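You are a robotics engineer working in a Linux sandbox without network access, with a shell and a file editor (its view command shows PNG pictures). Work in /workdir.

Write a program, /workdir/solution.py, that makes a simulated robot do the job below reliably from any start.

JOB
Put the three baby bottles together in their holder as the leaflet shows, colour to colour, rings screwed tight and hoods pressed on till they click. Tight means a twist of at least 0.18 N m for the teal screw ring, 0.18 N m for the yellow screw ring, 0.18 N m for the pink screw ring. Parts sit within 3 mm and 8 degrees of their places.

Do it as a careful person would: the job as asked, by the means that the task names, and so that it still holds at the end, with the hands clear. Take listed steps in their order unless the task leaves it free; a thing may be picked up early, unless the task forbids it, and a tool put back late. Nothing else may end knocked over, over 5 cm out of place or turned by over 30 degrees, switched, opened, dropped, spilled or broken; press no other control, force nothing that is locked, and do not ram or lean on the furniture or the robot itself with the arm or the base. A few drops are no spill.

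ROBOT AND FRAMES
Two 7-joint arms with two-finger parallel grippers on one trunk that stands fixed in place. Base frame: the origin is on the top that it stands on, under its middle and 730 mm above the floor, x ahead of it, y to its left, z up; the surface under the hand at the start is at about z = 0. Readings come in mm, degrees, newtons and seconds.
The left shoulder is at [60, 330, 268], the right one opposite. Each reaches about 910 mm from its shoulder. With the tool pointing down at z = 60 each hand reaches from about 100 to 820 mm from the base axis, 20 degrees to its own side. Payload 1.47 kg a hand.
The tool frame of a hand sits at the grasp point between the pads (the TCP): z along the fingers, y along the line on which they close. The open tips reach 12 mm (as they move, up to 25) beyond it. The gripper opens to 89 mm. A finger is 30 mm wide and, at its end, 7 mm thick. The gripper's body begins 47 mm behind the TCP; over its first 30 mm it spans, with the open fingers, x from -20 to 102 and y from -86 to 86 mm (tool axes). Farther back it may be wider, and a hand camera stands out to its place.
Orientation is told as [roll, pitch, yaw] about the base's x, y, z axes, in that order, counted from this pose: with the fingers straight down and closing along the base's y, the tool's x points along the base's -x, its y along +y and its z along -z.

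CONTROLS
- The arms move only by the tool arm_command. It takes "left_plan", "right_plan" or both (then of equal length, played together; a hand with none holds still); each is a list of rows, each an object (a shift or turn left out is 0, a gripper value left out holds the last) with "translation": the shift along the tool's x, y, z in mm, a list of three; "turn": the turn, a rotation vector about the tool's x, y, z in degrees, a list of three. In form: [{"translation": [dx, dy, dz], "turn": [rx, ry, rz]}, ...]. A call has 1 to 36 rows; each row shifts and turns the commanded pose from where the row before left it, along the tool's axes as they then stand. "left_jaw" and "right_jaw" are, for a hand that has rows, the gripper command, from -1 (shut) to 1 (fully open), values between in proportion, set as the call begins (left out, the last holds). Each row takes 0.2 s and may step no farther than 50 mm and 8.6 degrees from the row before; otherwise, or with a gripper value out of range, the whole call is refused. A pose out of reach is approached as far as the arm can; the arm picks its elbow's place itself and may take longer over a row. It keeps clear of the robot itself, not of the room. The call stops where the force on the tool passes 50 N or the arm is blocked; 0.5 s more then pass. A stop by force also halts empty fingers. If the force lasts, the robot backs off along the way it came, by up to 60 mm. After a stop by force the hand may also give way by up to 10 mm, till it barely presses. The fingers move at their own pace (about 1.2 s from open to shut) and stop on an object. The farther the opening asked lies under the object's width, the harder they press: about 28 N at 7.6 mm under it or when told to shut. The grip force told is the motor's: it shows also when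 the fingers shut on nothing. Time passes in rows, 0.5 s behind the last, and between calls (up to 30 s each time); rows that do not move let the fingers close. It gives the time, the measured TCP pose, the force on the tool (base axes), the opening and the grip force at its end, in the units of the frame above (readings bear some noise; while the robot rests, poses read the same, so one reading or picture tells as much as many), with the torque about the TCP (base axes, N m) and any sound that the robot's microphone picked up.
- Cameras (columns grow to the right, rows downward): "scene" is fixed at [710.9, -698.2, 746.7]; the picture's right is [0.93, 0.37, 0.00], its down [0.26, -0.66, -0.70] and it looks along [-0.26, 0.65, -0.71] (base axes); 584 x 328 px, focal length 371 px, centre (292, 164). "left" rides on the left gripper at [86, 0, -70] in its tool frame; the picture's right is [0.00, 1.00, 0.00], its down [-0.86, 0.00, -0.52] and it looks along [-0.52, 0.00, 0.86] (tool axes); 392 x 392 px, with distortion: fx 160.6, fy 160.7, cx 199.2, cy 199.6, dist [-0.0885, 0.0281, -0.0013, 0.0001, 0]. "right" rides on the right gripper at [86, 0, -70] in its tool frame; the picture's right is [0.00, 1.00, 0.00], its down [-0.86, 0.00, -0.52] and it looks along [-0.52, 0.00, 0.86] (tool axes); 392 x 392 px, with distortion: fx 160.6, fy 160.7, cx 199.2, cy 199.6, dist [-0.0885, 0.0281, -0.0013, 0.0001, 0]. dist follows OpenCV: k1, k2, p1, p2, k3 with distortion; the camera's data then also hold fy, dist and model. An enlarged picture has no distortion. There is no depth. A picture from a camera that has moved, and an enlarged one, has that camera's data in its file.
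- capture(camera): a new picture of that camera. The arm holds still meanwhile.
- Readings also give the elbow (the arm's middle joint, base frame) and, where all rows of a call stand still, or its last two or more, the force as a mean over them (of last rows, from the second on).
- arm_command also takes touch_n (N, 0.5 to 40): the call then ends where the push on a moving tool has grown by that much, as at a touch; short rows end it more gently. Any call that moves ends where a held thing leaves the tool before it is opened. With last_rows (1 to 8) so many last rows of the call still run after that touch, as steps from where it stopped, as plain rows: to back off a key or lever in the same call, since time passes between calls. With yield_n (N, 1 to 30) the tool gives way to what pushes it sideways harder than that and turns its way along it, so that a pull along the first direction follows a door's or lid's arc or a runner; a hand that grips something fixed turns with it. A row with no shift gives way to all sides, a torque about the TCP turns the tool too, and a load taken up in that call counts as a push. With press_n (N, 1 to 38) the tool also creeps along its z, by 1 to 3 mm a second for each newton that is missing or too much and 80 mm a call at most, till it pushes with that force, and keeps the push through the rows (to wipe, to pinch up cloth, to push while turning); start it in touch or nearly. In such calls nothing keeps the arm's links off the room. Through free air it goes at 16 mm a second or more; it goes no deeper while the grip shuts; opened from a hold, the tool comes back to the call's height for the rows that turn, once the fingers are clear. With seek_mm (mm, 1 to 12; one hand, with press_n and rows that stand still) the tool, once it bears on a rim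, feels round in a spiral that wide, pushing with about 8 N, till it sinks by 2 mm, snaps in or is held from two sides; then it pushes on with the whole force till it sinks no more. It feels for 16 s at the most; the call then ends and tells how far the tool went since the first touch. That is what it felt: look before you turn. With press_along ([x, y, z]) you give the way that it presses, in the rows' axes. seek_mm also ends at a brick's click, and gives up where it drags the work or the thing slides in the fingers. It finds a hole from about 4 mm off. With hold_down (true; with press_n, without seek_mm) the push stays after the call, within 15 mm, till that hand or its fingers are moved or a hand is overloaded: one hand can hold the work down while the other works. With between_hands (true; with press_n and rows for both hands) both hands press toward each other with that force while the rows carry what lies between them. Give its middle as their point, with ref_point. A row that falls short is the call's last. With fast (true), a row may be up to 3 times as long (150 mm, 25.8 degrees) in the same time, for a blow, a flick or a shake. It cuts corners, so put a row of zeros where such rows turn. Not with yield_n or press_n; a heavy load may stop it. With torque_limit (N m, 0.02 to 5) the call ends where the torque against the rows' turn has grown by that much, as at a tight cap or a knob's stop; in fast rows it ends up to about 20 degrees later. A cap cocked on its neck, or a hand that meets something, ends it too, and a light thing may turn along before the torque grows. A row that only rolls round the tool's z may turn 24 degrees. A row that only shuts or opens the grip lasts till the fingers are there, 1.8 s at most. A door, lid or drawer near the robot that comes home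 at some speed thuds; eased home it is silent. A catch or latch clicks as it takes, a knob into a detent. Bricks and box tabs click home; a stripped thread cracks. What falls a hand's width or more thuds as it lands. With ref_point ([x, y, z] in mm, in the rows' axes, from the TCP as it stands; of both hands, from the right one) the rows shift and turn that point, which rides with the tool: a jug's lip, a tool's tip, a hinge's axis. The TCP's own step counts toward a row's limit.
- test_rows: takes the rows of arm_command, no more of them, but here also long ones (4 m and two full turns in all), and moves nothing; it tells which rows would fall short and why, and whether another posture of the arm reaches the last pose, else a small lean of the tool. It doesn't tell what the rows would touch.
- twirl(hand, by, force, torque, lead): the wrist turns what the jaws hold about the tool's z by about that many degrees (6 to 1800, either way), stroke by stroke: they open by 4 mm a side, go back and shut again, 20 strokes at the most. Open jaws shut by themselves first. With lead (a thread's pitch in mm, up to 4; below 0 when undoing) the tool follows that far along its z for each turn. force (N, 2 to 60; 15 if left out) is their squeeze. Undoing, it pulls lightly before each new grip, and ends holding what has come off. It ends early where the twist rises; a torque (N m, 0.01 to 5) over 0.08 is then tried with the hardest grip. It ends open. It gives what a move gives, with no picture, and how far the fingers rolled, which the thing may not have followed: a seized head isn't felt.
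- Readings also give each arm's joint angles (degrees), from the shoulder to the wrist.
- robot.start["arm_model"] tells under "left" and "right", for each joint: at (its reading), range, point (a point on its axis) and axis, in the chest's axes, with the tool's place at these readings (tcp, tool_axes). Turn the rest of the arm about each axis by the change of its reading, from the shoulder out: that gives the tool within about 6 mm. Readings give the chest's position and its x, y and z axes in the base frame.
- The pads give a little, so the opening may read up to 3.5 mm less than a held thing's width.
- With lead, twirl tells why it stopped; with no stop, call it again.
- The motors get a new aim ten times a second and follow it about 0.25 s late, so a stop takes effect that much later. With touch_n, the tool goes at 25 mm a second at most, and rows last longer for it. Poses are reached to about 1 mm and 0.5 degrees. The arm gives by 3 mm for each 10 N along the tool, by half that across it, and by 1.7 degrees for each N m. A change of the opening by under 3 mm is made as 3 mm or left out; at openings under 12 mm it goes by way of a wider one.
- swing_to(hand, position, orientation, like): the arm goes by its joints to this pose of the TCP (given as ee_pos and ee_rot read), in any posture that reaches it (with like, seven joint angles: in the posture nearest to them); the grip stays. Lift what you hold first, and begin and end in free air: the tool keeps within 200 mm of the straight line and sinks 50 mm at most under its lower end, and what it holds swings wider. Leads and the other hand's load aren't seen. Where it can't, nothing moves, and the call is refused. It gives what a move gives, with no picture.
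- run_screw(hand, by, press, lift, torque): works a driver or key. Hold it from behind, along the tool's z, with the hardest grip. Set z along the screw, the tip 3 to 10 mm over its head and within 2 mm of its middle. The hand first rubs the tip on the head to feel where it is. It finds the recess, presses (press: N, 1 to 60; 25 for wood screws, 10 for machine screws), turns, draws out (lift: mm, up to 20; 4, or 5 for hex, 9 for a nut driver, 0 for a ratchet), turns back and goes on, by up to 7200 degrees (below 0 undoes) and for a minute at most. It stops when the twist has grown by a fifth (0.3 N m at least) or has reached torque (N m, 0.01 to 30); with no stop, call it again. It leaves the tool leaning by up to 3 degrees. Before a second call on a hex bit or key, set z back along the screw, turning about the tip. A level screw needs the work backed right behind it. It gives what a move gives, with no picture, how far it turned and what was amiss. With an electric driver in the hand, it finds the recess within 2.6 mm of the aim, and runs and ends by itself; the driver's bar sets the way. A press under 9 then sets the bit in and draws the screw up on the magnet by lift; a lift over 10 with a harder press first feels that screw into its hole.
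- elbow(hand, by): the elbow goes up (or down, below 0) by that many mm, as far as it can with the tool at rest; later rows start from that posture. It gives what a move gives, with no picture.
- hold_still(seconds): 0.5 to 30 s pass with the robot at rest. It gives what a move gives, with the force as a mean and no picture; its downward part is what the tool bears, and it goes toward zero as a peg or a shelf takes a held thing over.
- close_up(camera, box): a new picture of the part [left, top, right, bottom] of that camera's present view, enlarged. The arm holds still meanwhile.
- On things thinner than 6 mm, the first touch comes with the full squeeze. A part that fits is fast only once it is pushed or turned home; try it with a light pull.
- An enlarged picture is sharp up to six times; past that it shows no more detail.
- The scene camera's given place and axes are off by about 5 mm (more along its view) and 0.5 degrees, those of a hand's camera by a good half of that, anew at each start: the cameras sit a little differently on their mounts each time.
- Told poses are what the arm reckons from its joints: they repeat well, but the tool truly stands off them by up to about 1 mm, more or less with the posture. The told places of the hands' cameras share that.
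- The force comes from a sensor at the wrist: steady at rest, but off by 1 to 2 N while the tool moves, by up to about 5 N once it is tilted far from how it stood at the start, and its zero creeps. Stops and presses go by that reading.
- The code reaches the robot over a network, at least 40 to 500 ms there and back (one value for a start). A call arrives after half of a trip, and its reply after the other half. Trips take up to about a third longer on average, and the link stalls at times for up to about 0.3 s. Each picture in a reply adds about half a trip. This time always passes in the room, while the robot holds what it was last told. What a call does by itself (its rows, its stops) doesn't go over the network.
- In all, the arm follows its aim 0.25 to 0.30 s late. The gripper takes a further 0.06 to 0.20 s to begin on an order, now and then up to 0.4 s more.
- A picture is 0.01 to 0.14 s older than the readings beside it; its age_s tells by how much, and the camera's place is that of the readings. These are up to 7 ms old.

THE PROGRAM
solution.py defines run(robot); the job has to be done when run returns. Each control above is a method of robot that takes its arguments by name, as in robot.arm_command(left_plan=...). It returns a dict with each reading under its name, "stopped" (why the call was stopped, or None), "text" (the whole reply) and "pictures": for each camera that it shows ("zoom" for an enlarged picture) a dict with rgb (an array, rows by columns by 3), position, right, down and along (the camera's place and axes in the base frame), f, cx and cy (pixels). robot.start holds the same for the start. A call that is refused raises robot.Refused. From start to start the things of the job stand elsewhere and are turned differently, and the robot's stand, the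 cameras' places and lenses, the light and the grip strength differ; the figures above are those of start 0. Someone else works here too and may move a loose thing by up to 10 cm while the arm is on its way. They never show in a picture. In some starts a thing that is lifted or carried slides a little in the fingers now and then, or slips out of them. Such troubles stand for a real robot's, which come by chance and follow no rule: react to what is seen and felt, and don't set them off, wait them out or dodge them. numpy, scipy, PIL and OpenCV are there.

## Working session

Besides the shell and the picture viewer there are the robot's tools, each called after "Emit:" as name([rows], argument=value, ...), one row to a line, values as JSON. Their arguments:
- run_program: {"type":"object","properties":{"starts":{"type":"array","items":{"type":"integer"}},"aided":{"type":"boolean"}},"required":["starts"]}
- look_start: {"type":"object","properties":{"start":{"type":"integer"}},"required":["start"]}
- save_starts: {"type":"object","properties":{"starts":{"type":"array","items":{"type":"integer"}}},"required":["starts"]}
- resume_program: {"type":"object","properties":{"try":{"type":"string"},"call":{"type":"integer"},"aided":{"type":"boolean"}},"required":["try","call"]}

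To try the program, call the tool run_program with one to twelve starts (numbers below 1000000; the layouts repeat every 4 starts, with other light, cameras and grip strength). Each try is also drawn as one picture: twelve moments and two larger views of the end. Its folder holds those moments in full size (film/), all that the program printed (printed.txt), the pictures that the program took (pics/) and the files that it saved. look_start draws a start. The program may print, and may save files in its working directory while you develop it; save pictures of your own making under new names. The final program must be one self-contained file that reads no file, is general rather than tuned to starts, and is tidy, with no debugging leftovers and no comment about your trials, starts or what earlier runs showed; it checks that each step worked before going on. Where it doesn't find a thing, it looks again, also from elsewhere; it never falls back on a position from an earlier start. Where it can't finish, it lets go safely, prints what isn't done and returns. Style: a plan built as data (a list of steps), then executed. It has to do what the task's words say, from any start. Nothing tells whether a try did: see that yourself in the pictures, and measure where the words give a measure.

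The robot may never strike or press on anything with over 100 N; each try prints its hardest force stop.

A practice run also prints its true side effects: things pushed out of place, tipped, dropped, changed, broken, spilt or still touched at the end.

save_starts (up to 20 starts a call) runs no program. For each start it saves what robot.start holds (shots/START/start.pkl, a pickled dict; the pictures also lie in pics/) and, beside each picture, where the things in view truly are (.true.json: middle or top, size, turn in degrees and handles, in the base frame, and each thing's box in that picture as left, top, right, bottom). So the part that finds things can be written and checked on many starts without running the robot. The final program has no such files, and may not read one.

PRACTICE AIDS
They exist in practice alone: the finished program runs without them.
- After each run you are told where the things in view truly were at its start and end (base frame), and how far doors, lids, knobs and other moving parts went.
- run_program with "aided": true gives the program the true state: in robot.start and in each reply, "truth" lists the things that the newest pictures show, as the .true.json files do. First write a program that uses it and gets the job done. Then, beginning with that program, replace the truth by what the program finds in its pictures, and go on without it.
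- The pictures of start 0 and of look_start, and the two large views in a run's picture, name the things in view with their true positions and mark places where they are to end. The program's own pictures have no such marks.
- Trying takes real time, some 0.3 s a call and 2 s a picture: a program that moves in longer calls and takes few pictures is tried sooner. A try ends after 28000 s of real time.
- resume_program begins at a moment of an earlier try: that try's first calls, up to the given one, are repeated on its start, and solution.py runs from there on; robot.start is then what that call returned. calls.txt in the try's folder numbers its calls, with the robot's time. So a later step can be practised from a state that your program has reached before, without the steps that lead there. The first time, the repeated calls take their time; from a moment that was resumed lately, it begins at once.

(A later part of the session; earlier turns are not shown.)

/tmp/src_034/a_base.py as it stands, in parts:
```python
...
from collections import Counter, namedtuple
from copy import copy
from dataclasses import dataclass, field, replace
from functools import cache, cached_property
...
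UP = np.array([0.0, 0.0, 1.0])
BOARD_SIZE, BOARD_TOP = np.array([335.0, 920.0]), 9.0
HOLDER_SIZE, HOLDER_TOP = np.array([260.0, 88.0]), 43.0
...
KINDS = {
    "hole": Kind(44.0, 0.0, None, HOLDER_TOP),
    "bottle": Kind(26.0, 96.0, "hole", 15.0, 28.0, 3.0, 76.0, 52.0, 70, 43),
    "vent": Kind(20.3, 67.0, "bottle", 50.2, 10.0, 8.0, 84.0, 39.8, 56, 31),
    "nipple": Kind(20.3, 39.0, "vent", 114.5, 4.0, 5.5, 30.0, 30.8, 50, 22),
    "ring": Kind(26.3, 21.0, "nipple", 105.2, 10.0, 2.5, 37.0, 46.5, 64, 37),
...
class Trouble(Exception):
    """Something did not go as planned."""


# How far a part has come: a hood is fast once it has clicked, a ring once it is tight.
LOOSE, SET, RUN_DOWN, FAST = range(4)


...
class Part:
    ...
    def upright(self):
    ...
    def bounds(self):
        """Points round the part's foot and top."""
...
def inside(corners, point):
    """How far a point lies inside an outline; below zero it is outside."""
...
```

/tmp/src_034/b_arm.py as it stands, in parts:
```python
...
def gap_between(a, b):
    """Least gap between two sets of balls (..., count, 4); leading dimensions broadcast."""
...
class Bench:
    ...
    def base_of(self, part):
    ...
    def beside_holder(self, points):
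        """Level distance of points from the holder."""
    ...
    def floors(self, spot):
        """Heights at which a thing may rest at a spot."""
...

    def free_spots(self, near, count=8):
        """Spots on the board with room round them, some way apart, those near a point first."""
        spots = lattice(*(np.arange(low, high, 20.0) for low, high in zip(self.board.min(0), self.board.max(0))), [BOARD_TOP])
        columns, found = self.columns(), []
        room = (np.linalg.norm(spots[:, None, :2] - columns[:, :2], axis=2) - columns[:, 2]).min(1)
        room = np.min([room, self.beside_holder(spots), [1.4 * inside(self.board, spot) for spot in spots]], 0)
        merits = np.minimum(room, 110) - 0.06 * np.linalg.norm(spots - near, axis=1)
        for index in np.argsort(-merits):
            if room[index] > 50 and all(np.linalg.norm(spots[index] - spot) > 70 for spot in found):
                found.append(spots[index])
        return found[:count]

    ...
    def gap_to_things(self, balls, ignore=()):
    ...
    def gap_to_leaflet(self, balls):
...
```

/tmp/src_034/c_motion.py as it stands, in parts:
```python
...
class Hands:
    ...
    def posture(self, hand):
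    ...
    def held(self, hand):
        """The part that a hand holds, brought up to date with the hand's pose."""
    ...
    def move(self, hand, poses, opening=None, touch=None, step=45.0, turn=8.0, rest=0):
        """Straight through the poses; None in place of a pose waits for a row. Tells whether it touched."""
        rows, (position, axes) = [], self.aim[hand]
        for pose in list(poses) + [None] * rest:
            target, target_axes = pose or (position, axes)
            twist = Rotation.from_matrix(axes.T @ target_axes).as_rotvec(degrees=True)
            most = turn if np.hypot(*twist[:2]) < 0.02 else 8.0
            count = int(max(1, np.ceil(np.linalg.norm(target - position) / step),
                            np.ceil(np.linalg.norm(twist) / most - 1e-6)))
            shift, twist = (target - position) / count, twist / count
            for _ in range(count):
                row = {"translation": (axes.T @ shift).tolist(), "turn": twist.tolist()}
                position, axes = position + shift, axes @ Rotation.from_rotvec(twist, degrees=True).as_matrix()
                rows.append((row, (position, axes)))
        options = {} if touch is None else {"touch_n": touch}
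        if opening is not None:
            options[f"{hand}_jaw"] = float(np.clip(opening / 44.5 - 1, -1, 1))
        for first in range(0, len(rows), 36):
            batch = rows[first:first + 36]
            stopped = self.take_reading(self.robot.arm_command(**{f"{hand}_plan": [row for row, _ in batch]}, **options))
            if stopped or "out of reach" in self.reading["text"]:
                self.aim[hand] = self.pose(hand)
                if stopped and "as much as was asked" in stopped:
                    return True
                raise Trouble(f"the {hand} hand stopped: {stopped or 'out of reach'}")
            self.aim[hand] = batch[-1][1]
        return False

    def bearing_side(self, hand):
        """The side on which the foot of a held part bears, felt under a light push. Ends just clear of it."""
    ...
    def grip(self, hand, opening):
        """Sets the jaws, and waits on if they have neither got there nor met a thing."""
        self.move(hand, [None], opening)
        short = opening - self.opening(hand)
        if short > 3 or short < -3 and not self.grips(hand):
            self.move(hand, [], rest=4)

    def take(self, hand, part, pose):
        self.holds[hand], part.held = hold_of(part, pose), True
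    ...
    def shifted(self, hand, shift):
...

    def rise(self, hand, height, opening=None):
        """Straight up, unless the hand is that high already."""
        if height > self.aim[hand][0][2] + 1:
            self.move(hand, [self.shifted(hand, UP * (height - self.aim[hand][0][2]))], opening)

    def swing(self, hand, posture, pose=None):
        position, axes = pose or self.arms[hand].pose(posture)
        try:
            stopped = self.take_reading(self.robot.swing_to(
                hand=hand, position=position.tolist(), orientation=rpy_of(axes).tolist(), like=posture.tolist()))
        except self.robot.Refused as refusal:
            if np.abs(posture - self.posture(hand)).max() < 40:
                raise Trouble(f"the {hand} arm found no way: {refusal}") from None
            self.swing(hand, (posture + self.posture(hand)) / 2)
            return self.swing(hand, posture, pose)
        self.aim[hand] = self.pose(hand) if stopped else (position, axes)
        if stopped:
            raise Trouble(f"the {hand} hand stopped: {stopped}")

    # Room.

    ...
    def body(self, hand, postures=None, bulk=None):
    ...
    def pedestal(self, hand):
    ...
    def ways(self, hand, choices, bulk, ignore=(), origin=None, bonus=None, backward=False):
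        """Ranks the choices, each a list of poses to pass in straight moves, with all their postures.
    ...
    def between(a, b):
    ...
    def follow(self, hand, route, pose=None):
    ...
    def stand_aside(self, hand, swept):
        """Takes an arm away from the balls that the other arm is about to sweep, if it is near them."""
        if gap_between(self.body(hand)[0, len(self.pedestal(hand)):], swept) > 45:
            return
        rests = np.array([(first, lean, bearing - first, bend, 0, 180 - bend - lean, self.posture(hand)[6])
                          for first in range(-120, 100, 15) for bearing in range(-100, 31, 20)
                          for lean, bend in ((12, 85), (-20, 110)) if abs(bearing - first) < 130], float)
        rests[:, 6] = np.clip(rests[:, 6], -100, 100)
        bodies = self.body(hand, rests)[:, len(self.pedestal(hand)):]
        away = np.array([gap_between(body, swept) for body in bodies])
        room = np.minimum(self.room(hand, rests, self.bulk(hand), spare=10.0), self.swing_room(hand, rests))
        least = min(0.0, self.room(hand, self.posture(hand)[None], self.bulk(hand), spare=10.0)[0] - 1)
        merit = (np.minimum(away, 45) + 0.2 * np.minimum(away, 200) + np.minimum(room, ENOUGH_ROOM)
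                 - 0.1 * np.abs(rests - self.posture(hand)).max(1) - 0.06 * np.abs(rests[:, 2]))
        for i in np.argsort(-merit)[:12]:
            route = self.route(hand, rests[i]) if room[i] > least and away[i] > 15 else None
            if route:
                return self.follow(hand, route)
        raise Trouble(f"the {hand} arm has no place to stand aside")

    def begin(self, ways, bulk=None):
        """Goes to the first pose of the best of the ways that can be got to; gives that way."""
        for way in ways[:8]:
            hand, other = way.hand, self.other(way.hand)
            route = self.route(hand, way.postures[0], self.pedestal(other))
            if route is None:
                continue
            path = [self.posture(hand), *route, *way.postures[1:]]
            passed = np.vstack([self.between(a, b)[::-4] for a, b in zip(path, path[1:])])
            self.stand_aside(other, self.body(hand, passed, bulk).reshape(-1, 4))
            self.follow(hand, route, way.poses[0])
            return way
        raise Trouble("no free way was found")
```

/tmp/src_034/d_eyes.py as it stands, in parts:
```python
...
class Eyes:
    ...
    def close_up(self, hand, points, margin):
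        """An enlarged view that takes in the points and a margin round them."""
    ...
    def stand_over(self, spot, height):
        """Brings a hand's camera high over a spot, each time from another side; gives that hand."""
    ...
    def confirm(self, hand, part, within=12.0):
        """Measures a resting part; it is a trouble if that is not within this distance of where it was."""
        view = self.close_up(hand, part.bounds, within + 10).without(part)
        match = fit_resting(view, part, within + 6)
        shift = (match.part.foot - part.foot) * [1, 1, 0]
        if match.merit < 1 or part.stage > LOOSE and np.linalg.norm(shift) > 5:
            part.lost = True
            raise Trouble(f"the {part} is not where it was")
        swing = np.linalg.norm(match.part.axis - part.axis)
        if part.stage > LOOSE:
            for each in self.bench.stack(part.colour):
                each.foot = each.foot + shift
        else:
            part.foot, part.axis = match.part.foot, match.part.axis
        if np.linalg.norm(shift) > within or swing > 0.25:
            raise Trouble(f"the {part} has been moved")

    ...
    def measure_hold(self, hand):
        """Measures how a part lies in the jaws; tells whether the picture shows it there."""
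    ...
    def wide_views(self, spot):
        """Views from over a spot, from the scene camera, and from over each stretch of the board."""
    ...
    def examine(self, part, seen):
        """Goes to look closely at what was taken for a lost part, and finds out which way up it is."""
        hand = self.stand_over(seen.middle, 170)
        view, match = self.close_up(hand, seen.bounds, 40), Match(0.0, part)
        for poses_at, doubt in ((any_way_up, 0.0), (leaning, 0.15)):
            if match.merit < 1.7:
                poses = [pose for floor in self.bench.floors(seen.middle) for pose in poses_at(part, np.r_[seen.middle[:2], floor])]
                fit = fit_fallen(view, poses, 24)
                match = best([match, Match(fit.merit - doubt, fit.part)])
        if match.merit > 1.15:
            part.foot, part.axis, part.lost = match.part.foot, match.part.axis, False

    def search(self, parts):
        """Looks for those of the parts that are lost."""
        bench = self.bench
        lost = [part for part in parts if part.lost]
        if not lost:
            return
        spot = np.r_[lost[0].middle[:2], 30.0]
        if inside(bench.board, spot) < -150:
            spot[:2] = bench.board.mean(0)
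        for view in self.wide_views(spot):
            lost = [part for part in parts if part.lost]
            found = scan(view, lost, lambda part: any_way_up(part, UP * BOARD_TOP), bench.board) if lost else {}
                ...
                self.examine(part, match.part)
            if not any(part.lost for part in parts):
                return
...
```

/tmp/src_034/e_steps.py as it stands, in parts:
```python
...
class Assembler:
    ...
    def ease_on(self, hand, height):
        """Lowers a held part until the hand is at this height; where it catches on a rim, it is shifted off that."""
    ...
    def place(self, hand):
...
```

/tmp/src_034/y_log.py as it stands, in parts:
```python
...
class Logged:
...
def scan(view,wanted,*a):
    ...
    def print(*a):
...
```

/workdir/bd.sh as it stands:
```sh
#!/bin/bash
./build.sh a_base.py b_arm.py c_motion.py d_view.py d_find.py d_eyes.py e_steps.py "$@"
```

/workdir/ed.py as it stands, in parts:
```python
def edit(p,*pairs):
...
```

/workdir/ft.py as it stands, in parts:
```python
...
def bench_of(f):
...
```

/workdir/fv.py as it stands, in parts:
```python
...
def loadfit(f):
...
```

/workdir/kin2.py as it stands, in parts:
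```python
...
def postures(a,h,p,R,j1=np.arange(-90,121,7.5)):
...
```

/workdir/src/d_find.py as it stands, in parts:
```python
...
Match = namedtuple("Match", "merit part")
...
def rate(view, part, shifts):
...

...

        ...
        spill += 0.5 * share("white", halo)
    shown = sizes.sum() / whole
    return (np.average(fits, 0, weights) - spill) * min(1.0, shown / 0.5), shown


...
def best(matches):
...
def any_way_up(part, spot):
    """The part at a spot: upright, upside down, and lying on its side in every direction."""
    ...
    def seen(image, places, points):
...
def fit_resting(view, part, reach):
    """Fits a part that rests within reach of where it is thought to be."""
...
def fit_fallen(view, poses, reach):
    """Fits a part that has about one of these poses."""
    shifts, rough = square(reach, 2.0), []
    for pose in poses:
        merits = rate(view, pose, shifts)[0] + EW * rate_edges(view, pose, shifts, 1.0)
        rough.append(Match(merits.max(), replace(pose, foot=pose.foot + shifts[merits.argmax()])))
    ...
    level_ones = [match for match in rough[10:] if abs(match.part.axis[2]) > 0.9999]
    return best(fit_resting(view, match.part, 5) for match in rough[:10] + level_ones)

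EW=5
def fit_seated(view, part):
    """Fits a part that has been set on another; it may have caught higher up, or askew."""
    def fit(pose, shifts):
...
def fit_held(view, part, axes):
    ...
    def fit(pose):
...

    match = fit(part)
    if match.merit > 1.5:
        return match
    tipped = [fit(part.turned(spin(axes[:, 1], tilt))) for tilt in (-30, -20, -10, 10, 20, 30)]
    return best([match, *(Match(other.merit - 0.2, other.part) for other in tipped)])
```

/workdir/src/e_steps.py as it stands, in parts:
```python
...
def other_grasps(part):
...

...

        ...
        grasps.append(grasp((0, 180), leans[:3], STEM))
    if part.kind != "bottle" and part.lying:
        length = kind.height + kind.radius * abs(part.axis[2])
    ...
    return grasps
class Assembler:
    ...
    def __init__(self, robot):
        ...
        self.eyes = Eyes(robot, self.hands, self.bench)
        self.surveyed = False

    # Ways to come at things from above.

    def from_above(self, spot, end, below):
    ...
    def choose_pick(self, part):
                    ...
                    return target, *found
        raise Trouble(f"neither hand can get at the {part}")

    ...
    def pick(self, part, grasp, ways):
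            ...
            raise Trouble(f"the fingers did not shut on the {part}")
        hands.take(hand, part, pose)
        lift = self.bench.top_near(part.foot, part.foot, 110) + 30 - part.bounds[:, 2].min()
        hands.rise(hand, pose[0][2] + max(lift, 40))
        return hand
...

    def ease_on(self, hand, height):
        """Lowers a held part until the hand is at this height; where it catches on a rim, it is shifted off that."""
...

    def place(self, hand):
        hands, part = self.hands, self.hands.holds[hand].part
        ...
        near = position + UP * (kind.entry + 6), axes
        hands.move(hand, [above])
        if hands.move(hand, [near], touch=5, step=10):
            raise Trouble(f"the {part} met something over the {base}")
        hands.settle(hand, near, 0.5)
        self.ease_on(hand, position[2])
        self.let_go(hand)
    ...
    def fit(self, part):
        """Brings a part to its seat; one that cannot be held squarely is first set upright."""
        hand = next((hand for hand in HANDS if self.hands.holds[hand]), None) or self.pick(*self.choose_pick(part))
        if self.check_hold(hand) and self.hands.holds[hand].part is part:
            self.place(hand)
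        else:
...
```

```bash
cd /workdir; for f in ft.py fv.py off.py mc.py ed.py py.sh tr.sh ev.sh lg.sh rs.sh stop.sh build.sh src/y_log.py src/y_lay.py src/y_resume.py src/y_shoot.py; do echo "=== $f"; cat $f; done; ls runs | tail -30; du -sh runs; df -h . | tail -1
```

```text
=== ft.py
"""ft.py part nparts [kinds]: refits all saved views of fallen parts"""
from fv import *
NAMES={"vented bottle":"bottle","vent tube":"vent","bottle nipple":"nipple","screw ring":"ring","bottle hood":"hood"}
def bench_of(f):
    d=os.path.dirname(f); fs=sorted(glob.glob(d+"/s[0-9]*.pkl")); D=pickle.load(open(fs[-1],"rb")); B=S.Bench()
    for p,v in zip(B.parts,D["parts"]): vars(p).update(v)
    vars(B).update(D["bench"]); return B
def case(f):
    v,poses,_,_,T=loadfit(f); v.__dict__.pop("grain",None); B=bench_of(f)
    if isinstance(poses,list): part=poses[0]; spot=np.mean([p.middle for p in poses],0)
    else:
        part=poses; ray=v.axes@np.r_[(v.size/2-v.centre)/v.focal,1]; spot=v.position+ray*(15-v.position[2])/ray[2]
    T=[t for t in T or [] if any(n in t["name"] and k==part.kind for n,k in NAMES.items()) and (part.kind in("vent","nipple") or part.colour in t["name"])]
    t=min(T,key=lambda t:np.linalg.norm(t["centre"]-spot),default=None)
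    if t and np.linalg.norm((t["centre"]-spot)[:2])>45: t=None
    return v,part,spot,B,t
FILES=sorted(glob.glob("runs/03[1-9]*/f*fallen*")+glob.glob("runs/0[4-9]*/f*fallen*")+glob.glob("runs/03*/v_near*"))
if __name__=="__main__":
  for f in FILES[int(sys.argv[1])::int(sys.argv[2])]:
    v,part,spot,B,t=case(f); t0=time.time()
    if len(sys.argv)>3 and part.kind not in sys.argv[3]: continue
    out=[]
    for fn in (S.any_way_up,S.leaning):
        if out and out[0].merit>1.9: break
        out.append(S.fit_fallen(v,[p for fl in B.floors(spot) for p in fn(part,np.r_[spot[:2],fl])],24))
    desc=lambda m:f"m {m.merit:.2f} e {S.snap(v,m.part,(0,)*7).merit/.3:.2f} t{S.slant(m.part.axis):.0f} "+(f"err {np.linalg.norm(m.part.middle-t['centre']):.1f}" if t else "")
    good=t and np.linalg.norm(out[0].part.middle-t['centre'])<3 and abs(S.slant(out[0].part.axis)-t["tilt"])<6
    print("good" if good else "BAD " if t else "none",f[5:].replace("_start","_").replace("_fit_fallen","")[:-4],f"T{t['tilt']}" if t else ""," | ".join(map(desc,out)),f"{time.time()-t0:.0f}s",flush=True)
=== fv.py
"""fv.py: load a saved fit; draw overlays"""
from off import *
import cv2
def loadfit(f):
    D=pickle.load(open(f,"rb")); v=S.View.__new__(S.View); vars(v).update(D["view"]); v.colours=v.colours.astype(np.float32)
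    mk=lambda d:S.Part(**d); v.others=[mk(o) for o in v.others]
    part=[mk(q) for q in D["part"]] if isinstance(D["part"],list) else mk(D["part"])
    return v,part,D["args"],mk(D["fit"]),D["truth"]
def draw(v,parts,size=420):
    im=np.clip(v.colours,0,255).astype(np.uint8); k=size/im.shape[1]; im=cv2.resize(im,None,fx=k,fy=k,interpolation=cv2.INTER_CUBIC)
    for p,c in zip(parts,[(0,255,0),(255,0,0),(255,255,255)]):
        pts,_,_=S.outline_of(v,p,None)
        for x,y in v.project(p.to_base(pts))*k: cv2.circle(im,(int(x),int(y)),0,c,-1)
    return im
def sheet(ims,cols,out="/tmp/m.png"):
    h=max(i.shape[0] for i in ims); w=max(i.shape[1] for i in ims); W=np.zeros((h*((len(ims)+cols-1)//cols),w*cols,3),np.uint8)
    for k,i in enumerate(ims): W[k//cols*h:k//cols*h+i.shape[0],k%cols*w:k%cols*w+i.shape[1]]=i
    cv2.imwrite(out,W[...,::-1])
if __name__=="__main__":
    ims=[]
    for f in sys.argv[1:]:
        v,_,_,fit,_=loadfit(f); ims.append(draw(v,[fit],340))
    sheet(ims,3)
=== off.py
"""offline planning harness: load(run, call) gives an Assembler in the saved state"""
import sys,os,re,glob,json,pickle,time,numpy as np,importlib.util
def module():
    src="\n".join(open(f"/workdir/src/{f}.py").read() for f in "a_base b_arm c_motion d_view d_find d_eyes e_steps".split())
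    open("/tmp/sol.py","w").write(src)
    spec=importlib.util.spec_from_file_location("sol","/tmp/sol.py"); S=importlib.util.module_from_spec(spec); sys.modules["sol"]=S; spec.loader.exec_module(S); return S
S=module()
class Kin:
    class Refused(Exception): pass
    def __init__(s,start):
        s.start=start; s.A={h:S.Arm(start,h) for h in S.HANDS}; s.q={h:np.array(start[h+"_joint angles"],float) for h in S.HANDS}; s.w={h:88.8 for h in S.HANDS}; s.log=[]
    def reply(s):
        r=dict(stopped=None,text="")
        for h in S.HANDS:
            p,R=s.A[h].pose(s.q[h]); r.update({h+"_ee_pos":p.tolist(),h+"_ee_rot":S.rpy_of(R).tolist(),h+"_joint angles":s.q[h].tolist(),h+"_grip_width":s.w[h]})
        return r
    def swing_to(s,hand,position,orientation,like):
        s.q[hand]=np.array(like); s.log.append((hand,np.round(like).tolist())); return s.reply()
def load(run,call,state=None):
    d=f"/workdir/runs/{run}"; K=Kin(pickle.load(open(d+"/start.pkl","rb"))); A=S.Assembler(K)
    f=state or max(g for g in glob.glob(d+"/s[0-9]*.pkl") if int(g[-8:-4])<=call); D=pickle.load(open(f,"rb"))
    for p,v in zip(A.bench.parts,D["parts"]): vars(p).update(v)
    vars(A.bench).update(D["bench"]); A.eyes.errors=D["errors"]; A.eyes.tints=D["tints"]; A.surveyed=D["surveyed"]
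    for l in open(d+"/log.txt"):
        m=re.match(r"(\d+) \[\d+\] (\w) .* w([\d.]+) g.* J(\[[^]]*\])",l)
        if m and int(m[1])<=call:
            h="left" if m[2]=="l" else "right"; K.q[h]=np.array(json.loads(m[4]),float); K.w[h]=float(m[3])
    sync(A,K); return A,K
def sync(A,K):
    A.hands.reading=K.reply(); A.hands.aim={h:A.hands.pose(h) for h in S.HANDS}
np.set_printoptions(precision=1,suppress=True,linewidth=170)
=== mc.py
"""Monte-Carlo of the planning for fallen parts: mc.py seed count"""
from off import *
from collections import Counter
rng=np.random.default_rng(int(sys.argv[1])); RUNS=["031_start8","031_start5","031_start10","031_start7"]; tally=Counter()
ORDER=["bottle","vent","nipple","ring","hood"]
def scene(L,kind,colour):
    run=RUNS[L]; fs=sorted(glob.glob(f"/workdir/runs/{run}/s[0-9]*.pkl"))
    for f in fs:
        D=pickle.load(open(f,"rb")); P={(p["kind"],p["colour"]):p for p in D["parts"]}
        if D["surveyed"] and P[kind,colour]["stage"]==0: last=f
    A,K=load(run,int(last[-8:-4])); A.hands.holds=dict.fromkeys(S.HANDS)
    for p in A.bench.parts: p.held=False
    return A,K
def surface(p):
    c=np.array([x[:2] for x in S.SECTIONS[p.kind]],float); c=np.vstack([np.linspace(a,b,4) for a,b in zip(c,c[1:])])
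    return p.to_base((c[:,None,:1]*S.level(np.arange(0,360,20.))+c[:,None,1:]*S.UP).reshape(-1,3))
def drop(A,part):
    B=A.bench; a,b=part.middle.copy(),B.base_of(part).foot
    while True:
        spot=a+(b-a)*rng.random()+np.r_[rng.normal(size=2)*90,0]; e=S.inside(B.board,spot)
        if e<-40: continue
        spot[2]=9 if e>0 else 0
        P=S.any_way_up(part,spot); u=rng.random()
        q=P[0] if u<.1 and part.kind!="vent" else P[1] if u<.25 and part.kind not in("nipple","bottle") else P[2].turned(S.spin(S.UP,rng.random()*360))
        s=np.c_[surface(q),np.zeros(len(surface(q)))]
        g=B.gap_to_things(s,[part])
        if g>0.5 and B.gap_to_leaflet(s)>1 and all(S.gap_between(s,A.hands.pedestal(h))>0 for h in S.HANDS): part.foot,part.axis=q.foot,q.axis; return g
for n in range(int(sys.argv[2])):
    L,kind,colour=rng.integers(4),ORDER[rng.integers(5)],S.COLOURS[rng.integers(3)]
    A,K=scene(L,kind,colour); B,H=A.bench,A.hands; part=B.find(kind,colour); g=drop(A,part); t=time.time()
    head=f"L{L} {kind} {colour} at {np.round(part.middle)} tilt {S.slant(part.axis):.0f} az {S.azimuth(part.axis):.0f} gap {g:.0f} holder {B.beside_holder(part.middle):.0f}"; story=[]; ok=False
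    try:
        for k in range(6):
            tg,grasp,ways=A.choose_pick(part); w=H.begin(ways); h=w.hand
            H.take(h,tg,w.poses[-1]); hold=H.holds[h]; K.q[h]=w.postures[1]; K.w[h]=grasp.shut+9; sync(A,K)
            story.append(f"{h[0]}{'' if tg is part else ':'+tg.kind} lean {S.slant(-w.poses[-1][1][:,2]):.0f} along {grasp.along:.0f} w {grasp.wide:.0f}")
            if tg is part and A.can_seat(hold): H.begin(A.ways_to_seat(h,hold)); ok=True; break
            H.held(h); w=H.begin(A.handiest(hold,A.ways_to_put_down(h,hold))); K.q[h]=w.postures[-1]; sync(A,K); H.disown(h)
            sl=S.slant(tg.axis); P=S.any_way_up(tg,np.r_[tg.middle[:2],9]); q=P[0] if sl<35 else P[1] if sl>145 else P[2].turned(S.spin(S.UP,S.azimuth(tg.axis)))
            tg.foot,tg.axis=q.foot,q.axis; K.q[h]=w.postures[1]; K.w[h]=70; sync(A,K); story[-1]+=f" -> {sl:.0f}"
    except S.Trouble as e: story.append(str(e))
    tally[kind,ok,len(story)]+=1
    if not ok or len(story)>4 or any(":" in s for s in story) or len(sys.argv)>3: print("ok  " if ok else "FAIL",head,story,f"{time.time()-t:.0f}s",flush=True)
print(sorted(tally.items()))
=== ed.py
def edit(p,*pairs):
    p="/workdir/src/"+p; s=open(p).read()
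    for a,b in pairs:
        if isinstance(a,tuple):
            i=s.index(a[0]); j=s.index(a[1],i) if a[1] else len(s); s=s[:i]+b+s[j:]
        else:
            assert s.count(a)==1,(p,a,s.count(a)); s=s.replace(a,b)
    open(p,'w').write(s)
=== py.sh
#!/bin/bash
cd /workdir; PYTHONPATH=/workdir:$PYTHONPATH exec python3 "$@"
=== tr.sh
#!/bin/bash
# tr.sh run : the story of troubles in short
for d in runs/$1_start*; do echo "== $d"; ./ev.sh $(basename $d) 0 9999 200 | grep -E "LAID|Trouble|fallen|scan for [0-4] |Not done|thud|m (-|0\.)" | grep -v -E "arm_c|swing" | sed -E 's/ for the (teal|yellow|pink) bottle//; s/^([0-9]+) ## /\1 /; s/ yaw .*//; s/; the commanded.*//; s/\.[0-9](,|\])/\1/g; s/scan for //; s/found 0 \[\]/-/' | cut -c1-${2:-110}; done
=== ev.sh
#!/bin/bash
# ev.sh run from to : events and fits only
awk -v a=$2 -v b=$3 '{ if ($1+0>0) n=$1+0; if (n>=a && n<=b && ($0 ~ /^(##|   )/ || $0 ~ /left the tool|thud|REFUSED/)) print n, $0 }' runs/$1/log.txt | sed 's/arm_c //; s/ J\[[^]]*\]//; s/ M\[[^]]*\]//; s/plan: //; s/; the commanded[^.]*//; s/   */ /g; s/fit_//' | cut -c1-${4:-190}
=== lg.sh
#!/bin/bash
# lg.sh run from to
awk -v a=$2 -v b=$3 '{ if ($1+0>0) n=$1+0; if (n>=a && n<=b) print }' runs/$1/log.txt | grep -v -E "^[0-9]+ (close_up|capture) *(left|right|scene)? *$" | sed 's/arm_c //; s/ J\[[^]]*\]//; s/ M\[[^]]*\]//; s/plan: //; s/stopped in row//; s/the force on the tool.*/TOUCH/; s/; the commanded.*//; s/ want .*//' | cut -c1-${4:-170}
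=== rs.sh
#!/bin/bash
# rs.sh run call [extra files]
sed "s/@RUN@/$1/; s/@N@/$2/" src/y_resume.py > src/y_resume_now.py; shift; shift
./bd.sh y_log.py y_resume_now.py "$@"
=== stop.sh
#!/bin/bash
# stop.sh K : y_stop.py cuts the plan after K steps
printf '_mp=make_plan\ndef make_plan(): return _mp()[:%d]\n' $1 > src/y_stop.py
=== build.sh
#!/bin/bash
cd /workdir/src
out=/workdir/solution.py; : > $out
for f in "$@"; do cat $f >> $out; echo >> $out; done
python3 -m py_compile $out
=== src/y_log.py
import pickle, time, builtins
NAMES={"vented bottle":"bottle","vent tube":"vent","bottle nipple":"nipple","screw ring":"ring","bottle hood":"hood"}
def things(truth):
    out=[]
    for t in truth or []:
        for n,k in NAMES.items():
            if n in t["name"]:
                c=t["name"].split()[0]; c=c if c in COLOURS else None
                out.append((k,c,np.array(t["centre"],float),t))
        if t["name"]=="bottle holder":
            for c,v in zip(COLOURS,(-86,0,86)): out.append(("hole",c,np.r_[t["centre"][:2],43.0]+v*level(t["yaw"]),t))
    return out
class Logged:
    """Development wrapper: logs each call."""
    def __init__(s, robot):
        s.r=robot; s.start=robot.start; s.Refused=robot.Refused; s.n=globals().get('N0',0); s.last=robot.start; s.f=open("log.txt","w"); s.truth=None
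    def note(s,*a):
        s.f.write(" ".join(str(x) for x in a)+"\n"); s.f.flush()
    def __getattr__(s,name):
        fn=getattr(s.r,name)
        def call(**kw):
            s.n+=1
            try: r=fn(**kw)
            except s.Refused as e:
                s.note(s.n,name,"REFUSED",e,kw); raise
            h=kw.get("hand") or ("left" if "left_plan" in kw else "right" if "right_plan" in kw else None)
            if h:
                s.last=r
                o={k.replace(h+"_",""):(len(v) if k.endswith("plan") else round((v+1)*44.5) if k.endswith("jaw") else v) for k,v in kw.items() if k not in("hand","position","orientation","like","press_along")}
                j=np.round(r[h+"_joint angles"]).astype(int).tolist()
                ex=f" want {np.round(kw['like']).astype(int).tolist()}" if "like" in kw and np.abs(np.array(kw["like"])-j).max()>3 else ""
                s.note(f"{s.n} [{r['time_s']:.0f}] {h[0]} {name[:5]} {o if o else ''} p{r[h+'_ee_pos']} r{r[h+'_ee_rot']} F{r[h+'_wrist_force']} M{r[h+'_moment']} w{r[h+'_grip_width']} g{r[h+'_grasp_force']} J{j}{ex}".replace("'","").replace(", ",","),(r["stopped"] or "")[:(400 if "seek_mm" in kw else 90)],r.get("heard") or "")
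                if "seek_mm" in kw: s.note("   text",r["text"].split("time_s")[0][:400].replace("\n"," "))
            else:
                s.note(s.n,name,kw.get("camera",""),r.get("heard") or ""); s.truth=r.get("truth")
            s.reply=r
            return r
        return call
def off(part):
    T=[t for t in things(LOG.truth) if t[0]==part.kind and t[1] in(part.colour,None)]
    if not T: return ""
    t=min(T,key=lambda t:np.linalg.norm(t[2]-part.middle))
    return f"err {np.round(part.middle-t[2],1).tolist()} true tilt {t[3]['tilt']} yaw {t[3]['yaw']}"
def _wrap(name):
    fn=globals()[name]
    def w(view,part,*a):
        m=fn(view,part,*a); p=m.part
        if not _depth[0] or name=="fit_fallen":
            LOG.note(f"   {name} {p.kind} {p.colour} m {m.merit:.2f} at {np.round(p.foot,1).tolist()} tilt {slant(p.axis):.0f} az {azimuth(p.axis):.0f}",off(p))
            if m.merit<1.15 or name=="fit_fallen":
                v=copy(view); v.__dict__.pop("hues",None); v.colours=np.clip(v.colours,0,255).astype(np.uint8)
                pickle.dump(dict(view=dict(vars(v),others=[vars(o) for o in v.others]),part=vars(part) if name!="fit_fallen" else [vars(q) for q in part],args=a,fit=vars(p),truth=LOG.truth),open(f"f{LOG.n:04d}_{name}_{p.kind}.pkl","wb"))
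        return m
    def deep(view,part,*a):
        _depth[0]+=1
        try: return w(view,part,*a)
        finally: _depth[0]-=1
    globals()[name]=deep if name=="fit_fallen" else w
_depth=[0]
for _n in ("fit_resting","fit_fallen","fit_seated","fit_held"): _wrap(_n)
_scan=scan
def scan(view,wanted,*a):
    F=_scan(view,wanted,*a)
    LOG.note("   scan for",len(wanted),"found",len(F),[f"{p.kind} {p.colour} {np.round(m.part.middle).tolist()} tilt {slant(m.part.axis):.0f} m {m.merit:.2f}" for p,m in F.items()] if len(F)<5 else "")
    return F
_survey=Eyes.survey
def _s(self):
    _survey(self); LOG.note("   leaflet",np.round(self.bench.leaflet,1).tolist(),"errors",{k:np.round(v,2).tolist() for k,v in self.errors.items()})
Eyes.survey=_s
_do=Assembler.do
def _d(self,step):
    pickle.dump(dict(parts=[vars(p) for p in self.bench.parts],bench={k:v for k,v in vars(self.bench).items() if k not in("parts","holes")},errors=self.eyes.errors,tints=self.eyes.tints,lenses={k:{a:b for a,b in vars(v).items() if a!="colours"} for k,v in self.eyes.lenses.items()},surveyed=self.surveyed,holds={h:v and (self.bench.parts.index(v.part),v.foot,v.axis) for h,v in self.hands.holds.items()}),open(f"s{LOG.n:04d}.pkl","wb"))
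    return _do(self,step)
Assembler.do=_d
_run=run
def run(robot):
    global LOG, print
    LOG=Logged(robot); t=time.time(); c=time.process_time()
    pickle.dump(globals().get("START0",robot.start),open("start.pkl","wb"))
    def print(*a):
        LOG.note("##",*a)
        if not str(a[0]).startswith(("Next","The ")): builtins.print(f"[{LOG.n} {LOG.last['time_s']:.0f}]",*a)
    try: _run(LOG)
    finally: print(f"real: {time.time()-t:.0f} s, cpu {time.process_time()-c:.0f} s")
=== src/y_lay.py
# practice only: sets parts down gently in odd places and poses, then forgets where they are
LAY_P=dict(bottle=.3,vent=.3,nipple=.5,ring=.35,hood=.35)
_fit=Assembler.fit; _laid=Counter(); _rng=[]; MOST_TRIES=14
def _lay(self,part):
    hands,bench,rng=self.hands,self.bench,_rng[0]
    grasps=useful_grasps(part)
    if part.upright and part.kind in("ring","hood","nipple"): grasps=[Grasp([pointing_down(h,30.) for h in HEADINGS],*grasps[0][1:])]+grasps
    found=next((f for g in grasps if (f:=self.ways_to_pick(part,[g]))),None)
    if not found: return _fit(self,part)
    a,b=part.middle.copy(),bench.base_of(part).foot
    hand=self.pick(part,*found); self.check_hold(hand); hold=hands.holds[hand]; hands.held(hand)
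    off_board=rng.random()<(.5 if part.kind=="nipple" else .15); near=rng.random()<.5
    for k in range(400):
        believed=a+(b-a)*rng.random(); spot=believed+np.r_[rng.normal(size=2)*100,0]; e=inside(bench.board,spot)
        if k<200 and (off_board!=(e<0) or near and not off_board and bench.gap_to_things(np.r_[spot[:2],20,0][None],[part])>50) or e<-60: continue
        if bench.beside_holder(spot)<20: continue
        spot[2]=9 if e>-10 else 0
        lean=rng.choice([-55.,-55.,-55.,-45.,35.] if slant(-hold.axis)>60 else [-55.,-55.,-55.,-50.,0.]); axes=pointing_down(rng.random()*360,lean)
        ways=hands.ways(hand,[self.bringing(hold,resting(part,axes@hold.axis,spot+UP),axes)],hands.bulk(hand,KINDS[part.kind].wide,hold),[part])
        if ways and ways[0].merit>-30: break
    else: return
    position,axes=hands.begin(ways).poses[-1]
    hands.move(hand,[(np.r_[position[:2],hands.aim[hand][0][2]],axes)])
    if not hands.move(hand,[(position+25*UP,axes)],touch=4,step=10): hands.move(hand,[(position-12*UP,axes)],touch=3,step=3)
    self.let_go(hand); tilt=slant(part.axis)
    part.lost,part.foot,part.axis=True,np.r_[believed[:2],120.],UP.copy()
    LOG.note(f"## LAID {part} at {np.round(spot).tolist()} tilt {tilt:.0f} edge {e:.0f}")
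def _f(self,part):
    if not _rng: _rng.append(np.random.default_rng(int(LOG.start["pictures"]["scene"]["rgb"].sum())))
    p=[LAY_P[part.kind],.25,0][_laid[part]]
    if not any(self.hands.holds.values()) and _rng[0].random()<p:
        _laid[part]+=1; return _lay(self,part)
    if _laid[part]<1 or _rng[0].random()<.5: _laid[part]=2
    return _fit(self,part)
Assembler.fit=_f
=== src/y_resume.py
RUN,N0="/workdir/runs/@RUN@",@N@
START0=pickle.load(open(RUN+"/start.pkl","rb"))
def _init(self,robot):
    D=pickle.load(open(f"{RUN}/s{N0:04d}.pkl","rb"))
    class R0: start=START0
    self.bench=Bench(); self.hands=Hands(R0,self.bench); self.eyes=Eyes(R0,self.hands,self.bench)
    self.hands.robot=self.eyes.robot=robot; self.hands.reading=robot.start; self.hands.aim={h:self.hands.pose(h) for h in HANDS}
    for p,v in zip(self.bench.parts,D["parts"]): vars(p).update(v)
    vars(self.bench).update(D["bench"]); self.eyes.errors=D["errors"]; self.eyes.tints=D["tints"]; self.surveyed=D["surveyed"]
    for h,v in D.get("holds",{}).items():
        if v: self.hands.holds[h]=Hold(self.bench.parts[v[0]],v[1],v[2])
Assembler.__init__=_init
=== src/y_shoot.py
def _shoot(self,part):
    E,B=self.eyes,self.bench; E.overview(); p=B.find(KIND,COLOUR); p.lost=True; spot=np.array(SPOT,float); rng=np.random.default_rng(0)
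    self.hands.holds=dict.fromkeys(HANDS)
    for q in B.parts: q.held=False
    def save(v,name):
        v=copy(v); v.__dict__.pop("hues",None); v.colours=np.clip(v.colours,0,255).astype(np.uint8)
        pickle.dump(dict(view=dict(vars(v),others=[vars(o) for o in v.others]),part=vars(p),args=(),fit=vars(p),truth=LOG.truth),open(f"v_{name}.pkl","wb"))
    for k in range(6):
        try:
            s=spot+np.r_[rng.normal(size=2)*8,0]; h=E.stand_over(s,170); save(E.close_up(h,replace(p,foot=s-15*UP).bounds,40),f"near{k}")
            s=spot+np.r_[rng.normal(size=2)*90,0]; h=E.stand_over(s,300); save(E.close_up(h,around(s,210),0),f"wide{k}"); save(E.whole(h),f"whole{k}")
            if k%3==0: save(E.overview(),f"scene{k}")
        except Trouble as t: print(t)
    B.find("hood","pink").stage=FAST; p.lost=False
def make_plan(): return [Step("shoot",_shoot,"hood","pink",FAST)]
031_start11
031_start4
031_start5
031_start6
031_start7
031_start8
031_start9
032_start12
032_start13
032_start14
032_start15
032_start16
032_start17
032_start18
032_start19
032_start20
032_start21
032_start6
032_start9
033_start18
034_start22
034_start23
034_start24
034_start25
034_start26
034_start27
034_start28
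034_start29
035_start22
036_start27
2.3G	runs
/dev/vda        252G  4.1G   78G   5% /
```

```bash
cd /workdir; cp -r src /tmp/src_037; cat > /tmp/e.py <<'EOF'
from ed import edit
edit("a_base.py",
 ("from copy import copy\n","from contextlib import suppress\nfrom copy import copy\n"),
 ('''    """Something did not go as planned."""
''','''    """Something did not go as planned."""


class OutOfReach(Trouble):
    """An arm has gone as far as it can."""
'''))
edit("b_arm.py",
 ('''    def free_spots(''','''    def has_room_for(self, part):
        """A loose part cannot rest inside the holder's body."""
        return part.kind == "hole" or self.beside_holder(part.middle) > 5 or part.bounds[:, 2].min() > HOLDER_TOP - 10

    def may_lean(self, part):
        """Whether a loose part is near anything that it could lean on."""
        kind, middle = KINDS[part.kind], np.r_[part.middle[:2], BOARD_TOP, 0.0][None]
        gap = min(self.gap_to_things(middle), self.gap_to_leaflet(middle), abs(inside(self.board, part.middle)))
        return part.kind != "hole" and gap < np.hypot(kind.radius, kind.height / 2) + 15

    def free_spots('''))
edit("c_motion.py",
 ('''                raise Trouble(f"the {hand} hand stopped: {stopped or 'out of reach'}")
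''','''                if stopped:
                    raise Trouble(f"the {hand} hand stopped: {stopped}")
                raise OutOfReach(f"the {hand} arm does not reach that far")
'''),
 ('''        self.move(hand, [None], opening)
        short =''','''        with suppress(Trouble):
            self.move(hand, [None], opening)
        short ='''),
 (('    def rise(','    def swing('),'''    def rise(self, hand, height):
        """Straight up to this height, or as near to it as the arm reaches."""
        if height > self.aim[hand][0][2] + 1:
            with suppress(OutOfReach):
                self.move(hand, [self.shifted(hand, UP * (height - self.aim[hand][0][2]))])

'''),
 ('''        """Takes an arm away from the balls that the other arm is about to sweep, if it is near them."""
        if gap_between(self.body(hand)[0, len(self.pedestal(hand)):], swept) > 45:
            return
''','''        """Takes an arm away from the balls that the other arm is about to sweep; tells whether it is clear of them."""
        gap = gap_between(self.body(hand)[0, len(self.pedestal(hand)):], swept)
        if gap > 45:
            return True
'''),
 ('''                return self.follow(hand, route)
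        raise Trouble(f"the {hand} arm has no place to stand aside")
''','''                self.follow(hand, route)
                return True
        return gap > 15
'''),
 (('        for way in ways[:8]:','        raise Trouble("no free way'),'''        for way in ways[:6] + ways[6::len(ways) // 10 + 1]:
            hand, other = way.hand, self.other(way.hand)
            route = self.route(hand, way.postures[0], self.pedestal(other))
            if route is None:
                continue
            path = [self.posture(hand), *route, *way.postures[1:]]
            passed = np.vstack([self.between(a, b)[::-4] for a, b in zip(path, path[1:])])
            if self.stand_aside(other, self.body(hand, passed, bulk).reshape(-1, 4)):
                self.follow(hand, route, way.poses[0])
                return way
'''))
edit("d_find.py",
 ("    shown = sizes.sum() / whole\n","    shown = sizes.sum() / max(whole, 1e-6)\n"),
 ('''    """Fits a part that has about one of these poses."""''','''    """Fits of a part that has about one of these poses."""'''),
 ("EW * rate_edges","5 * rate_edges"),
 ('''    return best(fit_resting(view, match.part, 5) for match in rough[:10] + level_ones)

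EW=5
''','''    return [fit_resting(view, match.part, 5) for match in rough[:10] + level_ones]


'''),
 ("    if match.merit > 1.5:\n        return match\n    tipped","    if match.merit > 1.7:\n        return match\n    tipped"),
 ("(-30, -20, -10, 10, 20, 30)]","(-30, -20, -10, 10, 20, 30, 180)]"))
edit("d_eyes.py",
 (('        hand = self.stand_over(seen.middle, 170)','        if match.merit > 1.15'),'''        bench, hand = self.bench, self.stand_over(seen.middle, 170)
        view, match = self.close_up(hand, seen.bounds, 40), Match(0.0, part)
        for poses_at, doubt in [(any_way_up, 0.0)] + [(leaning, 0.2)] * bench.may_lean(seen):
            if match.merit < 1.7:
                poses = [pose for floor in bench.floors(seen.middle) for pose in poses_at(part, np.r_[seen.middle[:2], floor])]
                fits = [Match(fit.merit - doubt, fit.part) for fit in fit_fallen(view, poses, 24) if bench.has_room_for(fit.part)]
                match = best([match, *fits])
'''),
 ("        if match.merit > 1.15:","        if match.merit > 1.2:"))
edit("e_steps.py",
 ('''    if part.kind != "bottle" and part.lying:''','''    if part.kind not in ("bottle", "nipple") and part.lying:'''),
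 ('''        self.surveyed = False

''','''        self.surveyed = False
        self.offers = 0     # how often the part in the hand has been brought to its seat

'''),
 ('''        raise Trouble(f"neither hand can get at the {part}")''','''        part.lost = True
        raise Trouble(f"neither hand can get at the {part}")'''),
 ('''        hands.take(hand, part, pose)
''','''        hands.take(hand, part, pose)
        self.offers = 0
'''),
 (('    def ease_on(','    def place('),'''    def ease_on(self, hand):
        """Lowers a held part onto its seat; where it catches on a rim, it is shifted off that."""
        hands, part = self.hands, self.hands.held(hand)
        kind, goes_inside = KINDS[part.kind], part.kind in ("bottle", "vent")
        for catches in range(8):
            hands.move(hand, [hands.shifted(hand, UP * (kind.seat - 4 - hands.held(hand).foot[2]))], touch=3, step=3)
            low_enough = kind.seat + kind.drop + 0.2 * catches
            if hands.held(hand).foot[2] > low_enough and catches % 3 == 1:
                self.eyes.measure_hold(hand)
            if hands.held(hand).foot[2] < low_enough:
                return
            side = hands.bearing_side(hand)
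            hands.move(hand, [hands.shifted(hand, side * (-1.2 if goes_inside else 1.2))])
        raise Trouble(f"the {part} does not go onto the {self.bench.base_of(part)}")

'''),
 ('''        hands.move(hand, [above])
        if hands.move(hand, [near]''','''        hands.move(hand, [above])
        self.offers += 1
        if hands.move(hand, [near]'''),
 ("        self.ease_on(hand, position[2])","        self.ease_on(hand)"),
 ('''        """Brings a part to its seat; one that cannot be held squarely is first set upright."""''',
  '''        """Brings a part to its seat; one that is not held squarely, or will not go on, is put down to be taken anew."""'''),
 ("self.hands.holds[hand].part is part:\n            self.place","self.hands.holds[hand].part is part and self.offers < 3:\n            self.place"))
edit("a_base.py",('"hole", 15.0, 28.0, 3.0, 76.0','"hole", 15.0, 28.0, 10.0, 76.0'))
EOF
./py.sh /tmp/e.py && ./bd.sh y_log.py && grep -n "rise(" src/*.py | grep -v "def "; grep -n "stand_aside" src/*.py
```

```text
src/e_steps.py:160:        hands.rise(hand, pose[0][2] + max(lift, 40))
src/e_steps.py:174:        hands.rise(hand, part.bounds[:, 2].max() + FINGER_REACH + 25)
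src/e_steps.py:289:        hands.rise(hand, way.poses[1][0][2])
src/e_steps.py:424:            hands.rise(hand, self.bench.top_near(position, position, 110) + load + 40)
src/e_steps.py:442:            self.hands.rise(hand, 280)
src/x_truth.py:67:            H.rise(hand,400)
src/c_motion.py:294:    def stand_aside(self, hand, swept):
src/c_motion.py:325:            if self.stand_aside(other, self.body(hand, passed, bulk).reshape(-1, 4)):
src/e_steps.py:368:            hands.stand_aside(turner, hands.body(holder, leaving, hand_balls(70)).reshape(-1, 4))
```

```bash
cd /workdir; cat > /tmp/e.py <<'EOF'
from ed import edit
edit("c_motion.py",("            self.move(hand, [], rest=4)\n\n    def take","            self.move(hand, [], opening, rest=4)\n\n    def take"))
edit("y_log.py",("        m=fn(view,part,*a); p=m.part\n","        r=fn(view,part,*a); m=best(r) if isinstance(r,list) else r; p=m.part\n"),("        return m\n    def deep","        return r\n    def deep"))
EOF
./py.sh /tmp/e.py; sed -i 's/out.append(S.fit_fallen(\(.*\),24))$/out.append(S.best(S.fit_fallen(\1,24)))/' ft.py
cat > /tmp/sc.py <<'EOF'
from ft import *
for f in sorted(glob.glob("runs/03[56]*/v_[ws]*.pkl")):
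    v,part,_,_,T=loadfit(f); v.__dict__.pop("grain",None); B=bench_of(f); t0=time.time()
    T=[t for t in T or [] if "nipple" in t["name"]]
    known=[o for o in v.others if o.kind=="nipple"]
    T=[t for t in T if all(np.linalg.norm(o.middle-t["centre"])>15 for o in known)]
    F=S.scan(v,[part],lambda p:S.any_way_up(p,S.UP*9),B.board)
    print(f[5:],[np.round(t["centre"]).tolist() for t in T],[(np.round(m.part.middle).tolist(),round(m.merit,2)) for m in F.values()],f"{time.time()-t0:.0f}s",flush=True)
EOF
./py.sh /tmp/sc.py
```

```text
035_start22/v_scene0.pkl [[407.0, 298.0, 12.0]] [([165.0, 341.0, 21.0], np.float64(0.73))] 3s
035_start22/v_scene3.pkl [[407.0, 298.0, 12.0]] [([161.0, 339.0, 21.0], np.float64(0.71))] 3s
035_start22/v_whole0.pkl [[407.0, 298.0, 12.0]] [([405.0, 282.0, 21.0], np.float64(0.66))] 3s
035_start22/v_whole1.pkl [[407.0, 298.0, 12.0]] [([408.0, 308.0, 21.0], np.float64(0.75))] 3s
035_start22/v_whole2.pkl [[407.0, 298.0, 12.0]] [([68.0, 95.0, 21.0], np.float64(0.74))] 3s
035_start22/v_whole3.pkl [[407.0, 298.0, 12.0]] [([74.0, 255.0, 21.0], np.float64(0.75))] 3s
035_start22/v_whole4.pkl [[407.0, 298.0, 12.0]] [([148.0, 328.0, 21.0], np.float64(0.58))] 3s
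035_start22/v_whole5.pkl [[407.0, 298.0, 12.0]] [([390.0, 302.0, 21.0], np.float64(0.67))] 3s
035_start22/v_wide0.pkl [[407.0, 298.0, 12.0]] [([503.0, 522.0, 28.0], np.float64(0.46))] 2s
035_start22/v_wide1.pkl [[407.0, 298.0, 12.0]] [([413.0, 307.0, 21.0], np.float64(0.56))] 2s
035_start22/v_wide2.pkl [[407.0, 298.0, 12.0]] [([406.0, 306.0, 21.0], np.float64(0.58))] 2s
035_start22/v_wide3.pkl [[407.0, 298.0, 12.0]] [([154.0, 333.0, 21.0], np.float64(0.61))] 3s
035_start22/v_wide4.pkl [[407.0, 298.0, 12.0]] [] 2s
035_start22/v_wide5.pkl [[407.0, 298.0, 12.0]] [([390.0, 301.0, 21.0], np.float64(0.55))] 2s
036_start27/v_scene0.pkl [[309.0, 384.0, 17.0]] [([306.0, 374.0, 21.0], np.float64(0.66))] 3s
036_start27/v_scene3.pkl [[309.0, 384.0, 17.0]] [([311.0, 368.0, 21.0], np.float64(0.62))] 3s
036_start27/v_whole0.pkl [[309.0, 384.0, 17.0]] [([303.0, 378.0, 21.0], np.float64(0.64))] 3s
036_start27/v_whole1.pkl [[309.0, 384.0, 17.0]] [([304.0, 392.0, 21.0], np.float64(0.66))] 3s
036_start27/v_whole2.pkl [[309.0, 384.0, 17.0]] [([302.0, 391.0, 21.0], np.float64(0.71))] 3s
036_start27/v_whole3.pkl [[309.0, 384.0, 17.0]] [([301.0, 378.0, 21.0], np.float64(0.68))] 3s
036_start27/v_whole4.pkl [[309.0, 384.0, 17.0]] [([305.0, 392.0, 21.0], np.float64(0.64))] 3s
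036_start27/v_whole5.pkl [[309.0, 384.0, 17.0]] [([304.0, 381.0, 21.0], np.float64(0.7))] 3s
036_start27/v_wide0.pkl [[309.0, 384.0, 17.0]] [([305.0, 380.0, 21.0], np.float64(0.59))] 2s
036_start27/v_wide1.pkl [[309.0, 384.0, 17.0]] [([305.0, 392.0, 21.0], np.float64(0.58))] 2s
036_start27/v_wide2.pkl [[309.0, 384.0, 17.0]] [([302.0, 391.0, 21.0], np.float64(0.65))] 1s
036_start27/v_wide3.pkl [[309.0, 384.0, 17.0]] [([301.0, 378.0, 21.0], np.float64(0.56))] 2s
036_start27/v_wide4.pkl [[309.0, 384.0, 17.0]] [([320.0, 385.0, 21.0], np.float64(0.45))] 2s
036_start27/v_wide5.pkl [[309.0, 384.0, 17.0]] [([303.0, 378.0, 21.0], np.float64(0.6))] 2s
```

```bash
cd /workdir; cat > /tmp/e.py <<'EOF'
from ed import edit
edit("d_eyes.py",
 (('        for view in self.wide_views(spot):','            if not any(part.lost for part in parts)'),'''        ruled_out = []
        for view in self.wide_views(spot):
            lost, view.others = [part for part in parts if part.lost], view.others + ruled_out
            found = scan(view, lost, lambda part: any_way_up(part, UP * BOARD_TOP), bench.board) if lost else {}
            for part, match in found.items():
                with suppress(Trouble):
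                    self.examine(part, match.part)
                ruled_out += [match.part] * (part.lost and len(lost) == 1)
'''))
EOF
./py.sh /tmp/e.py; ./bd.sh y_log.py y_lay.py
```

```text
(no output)
```

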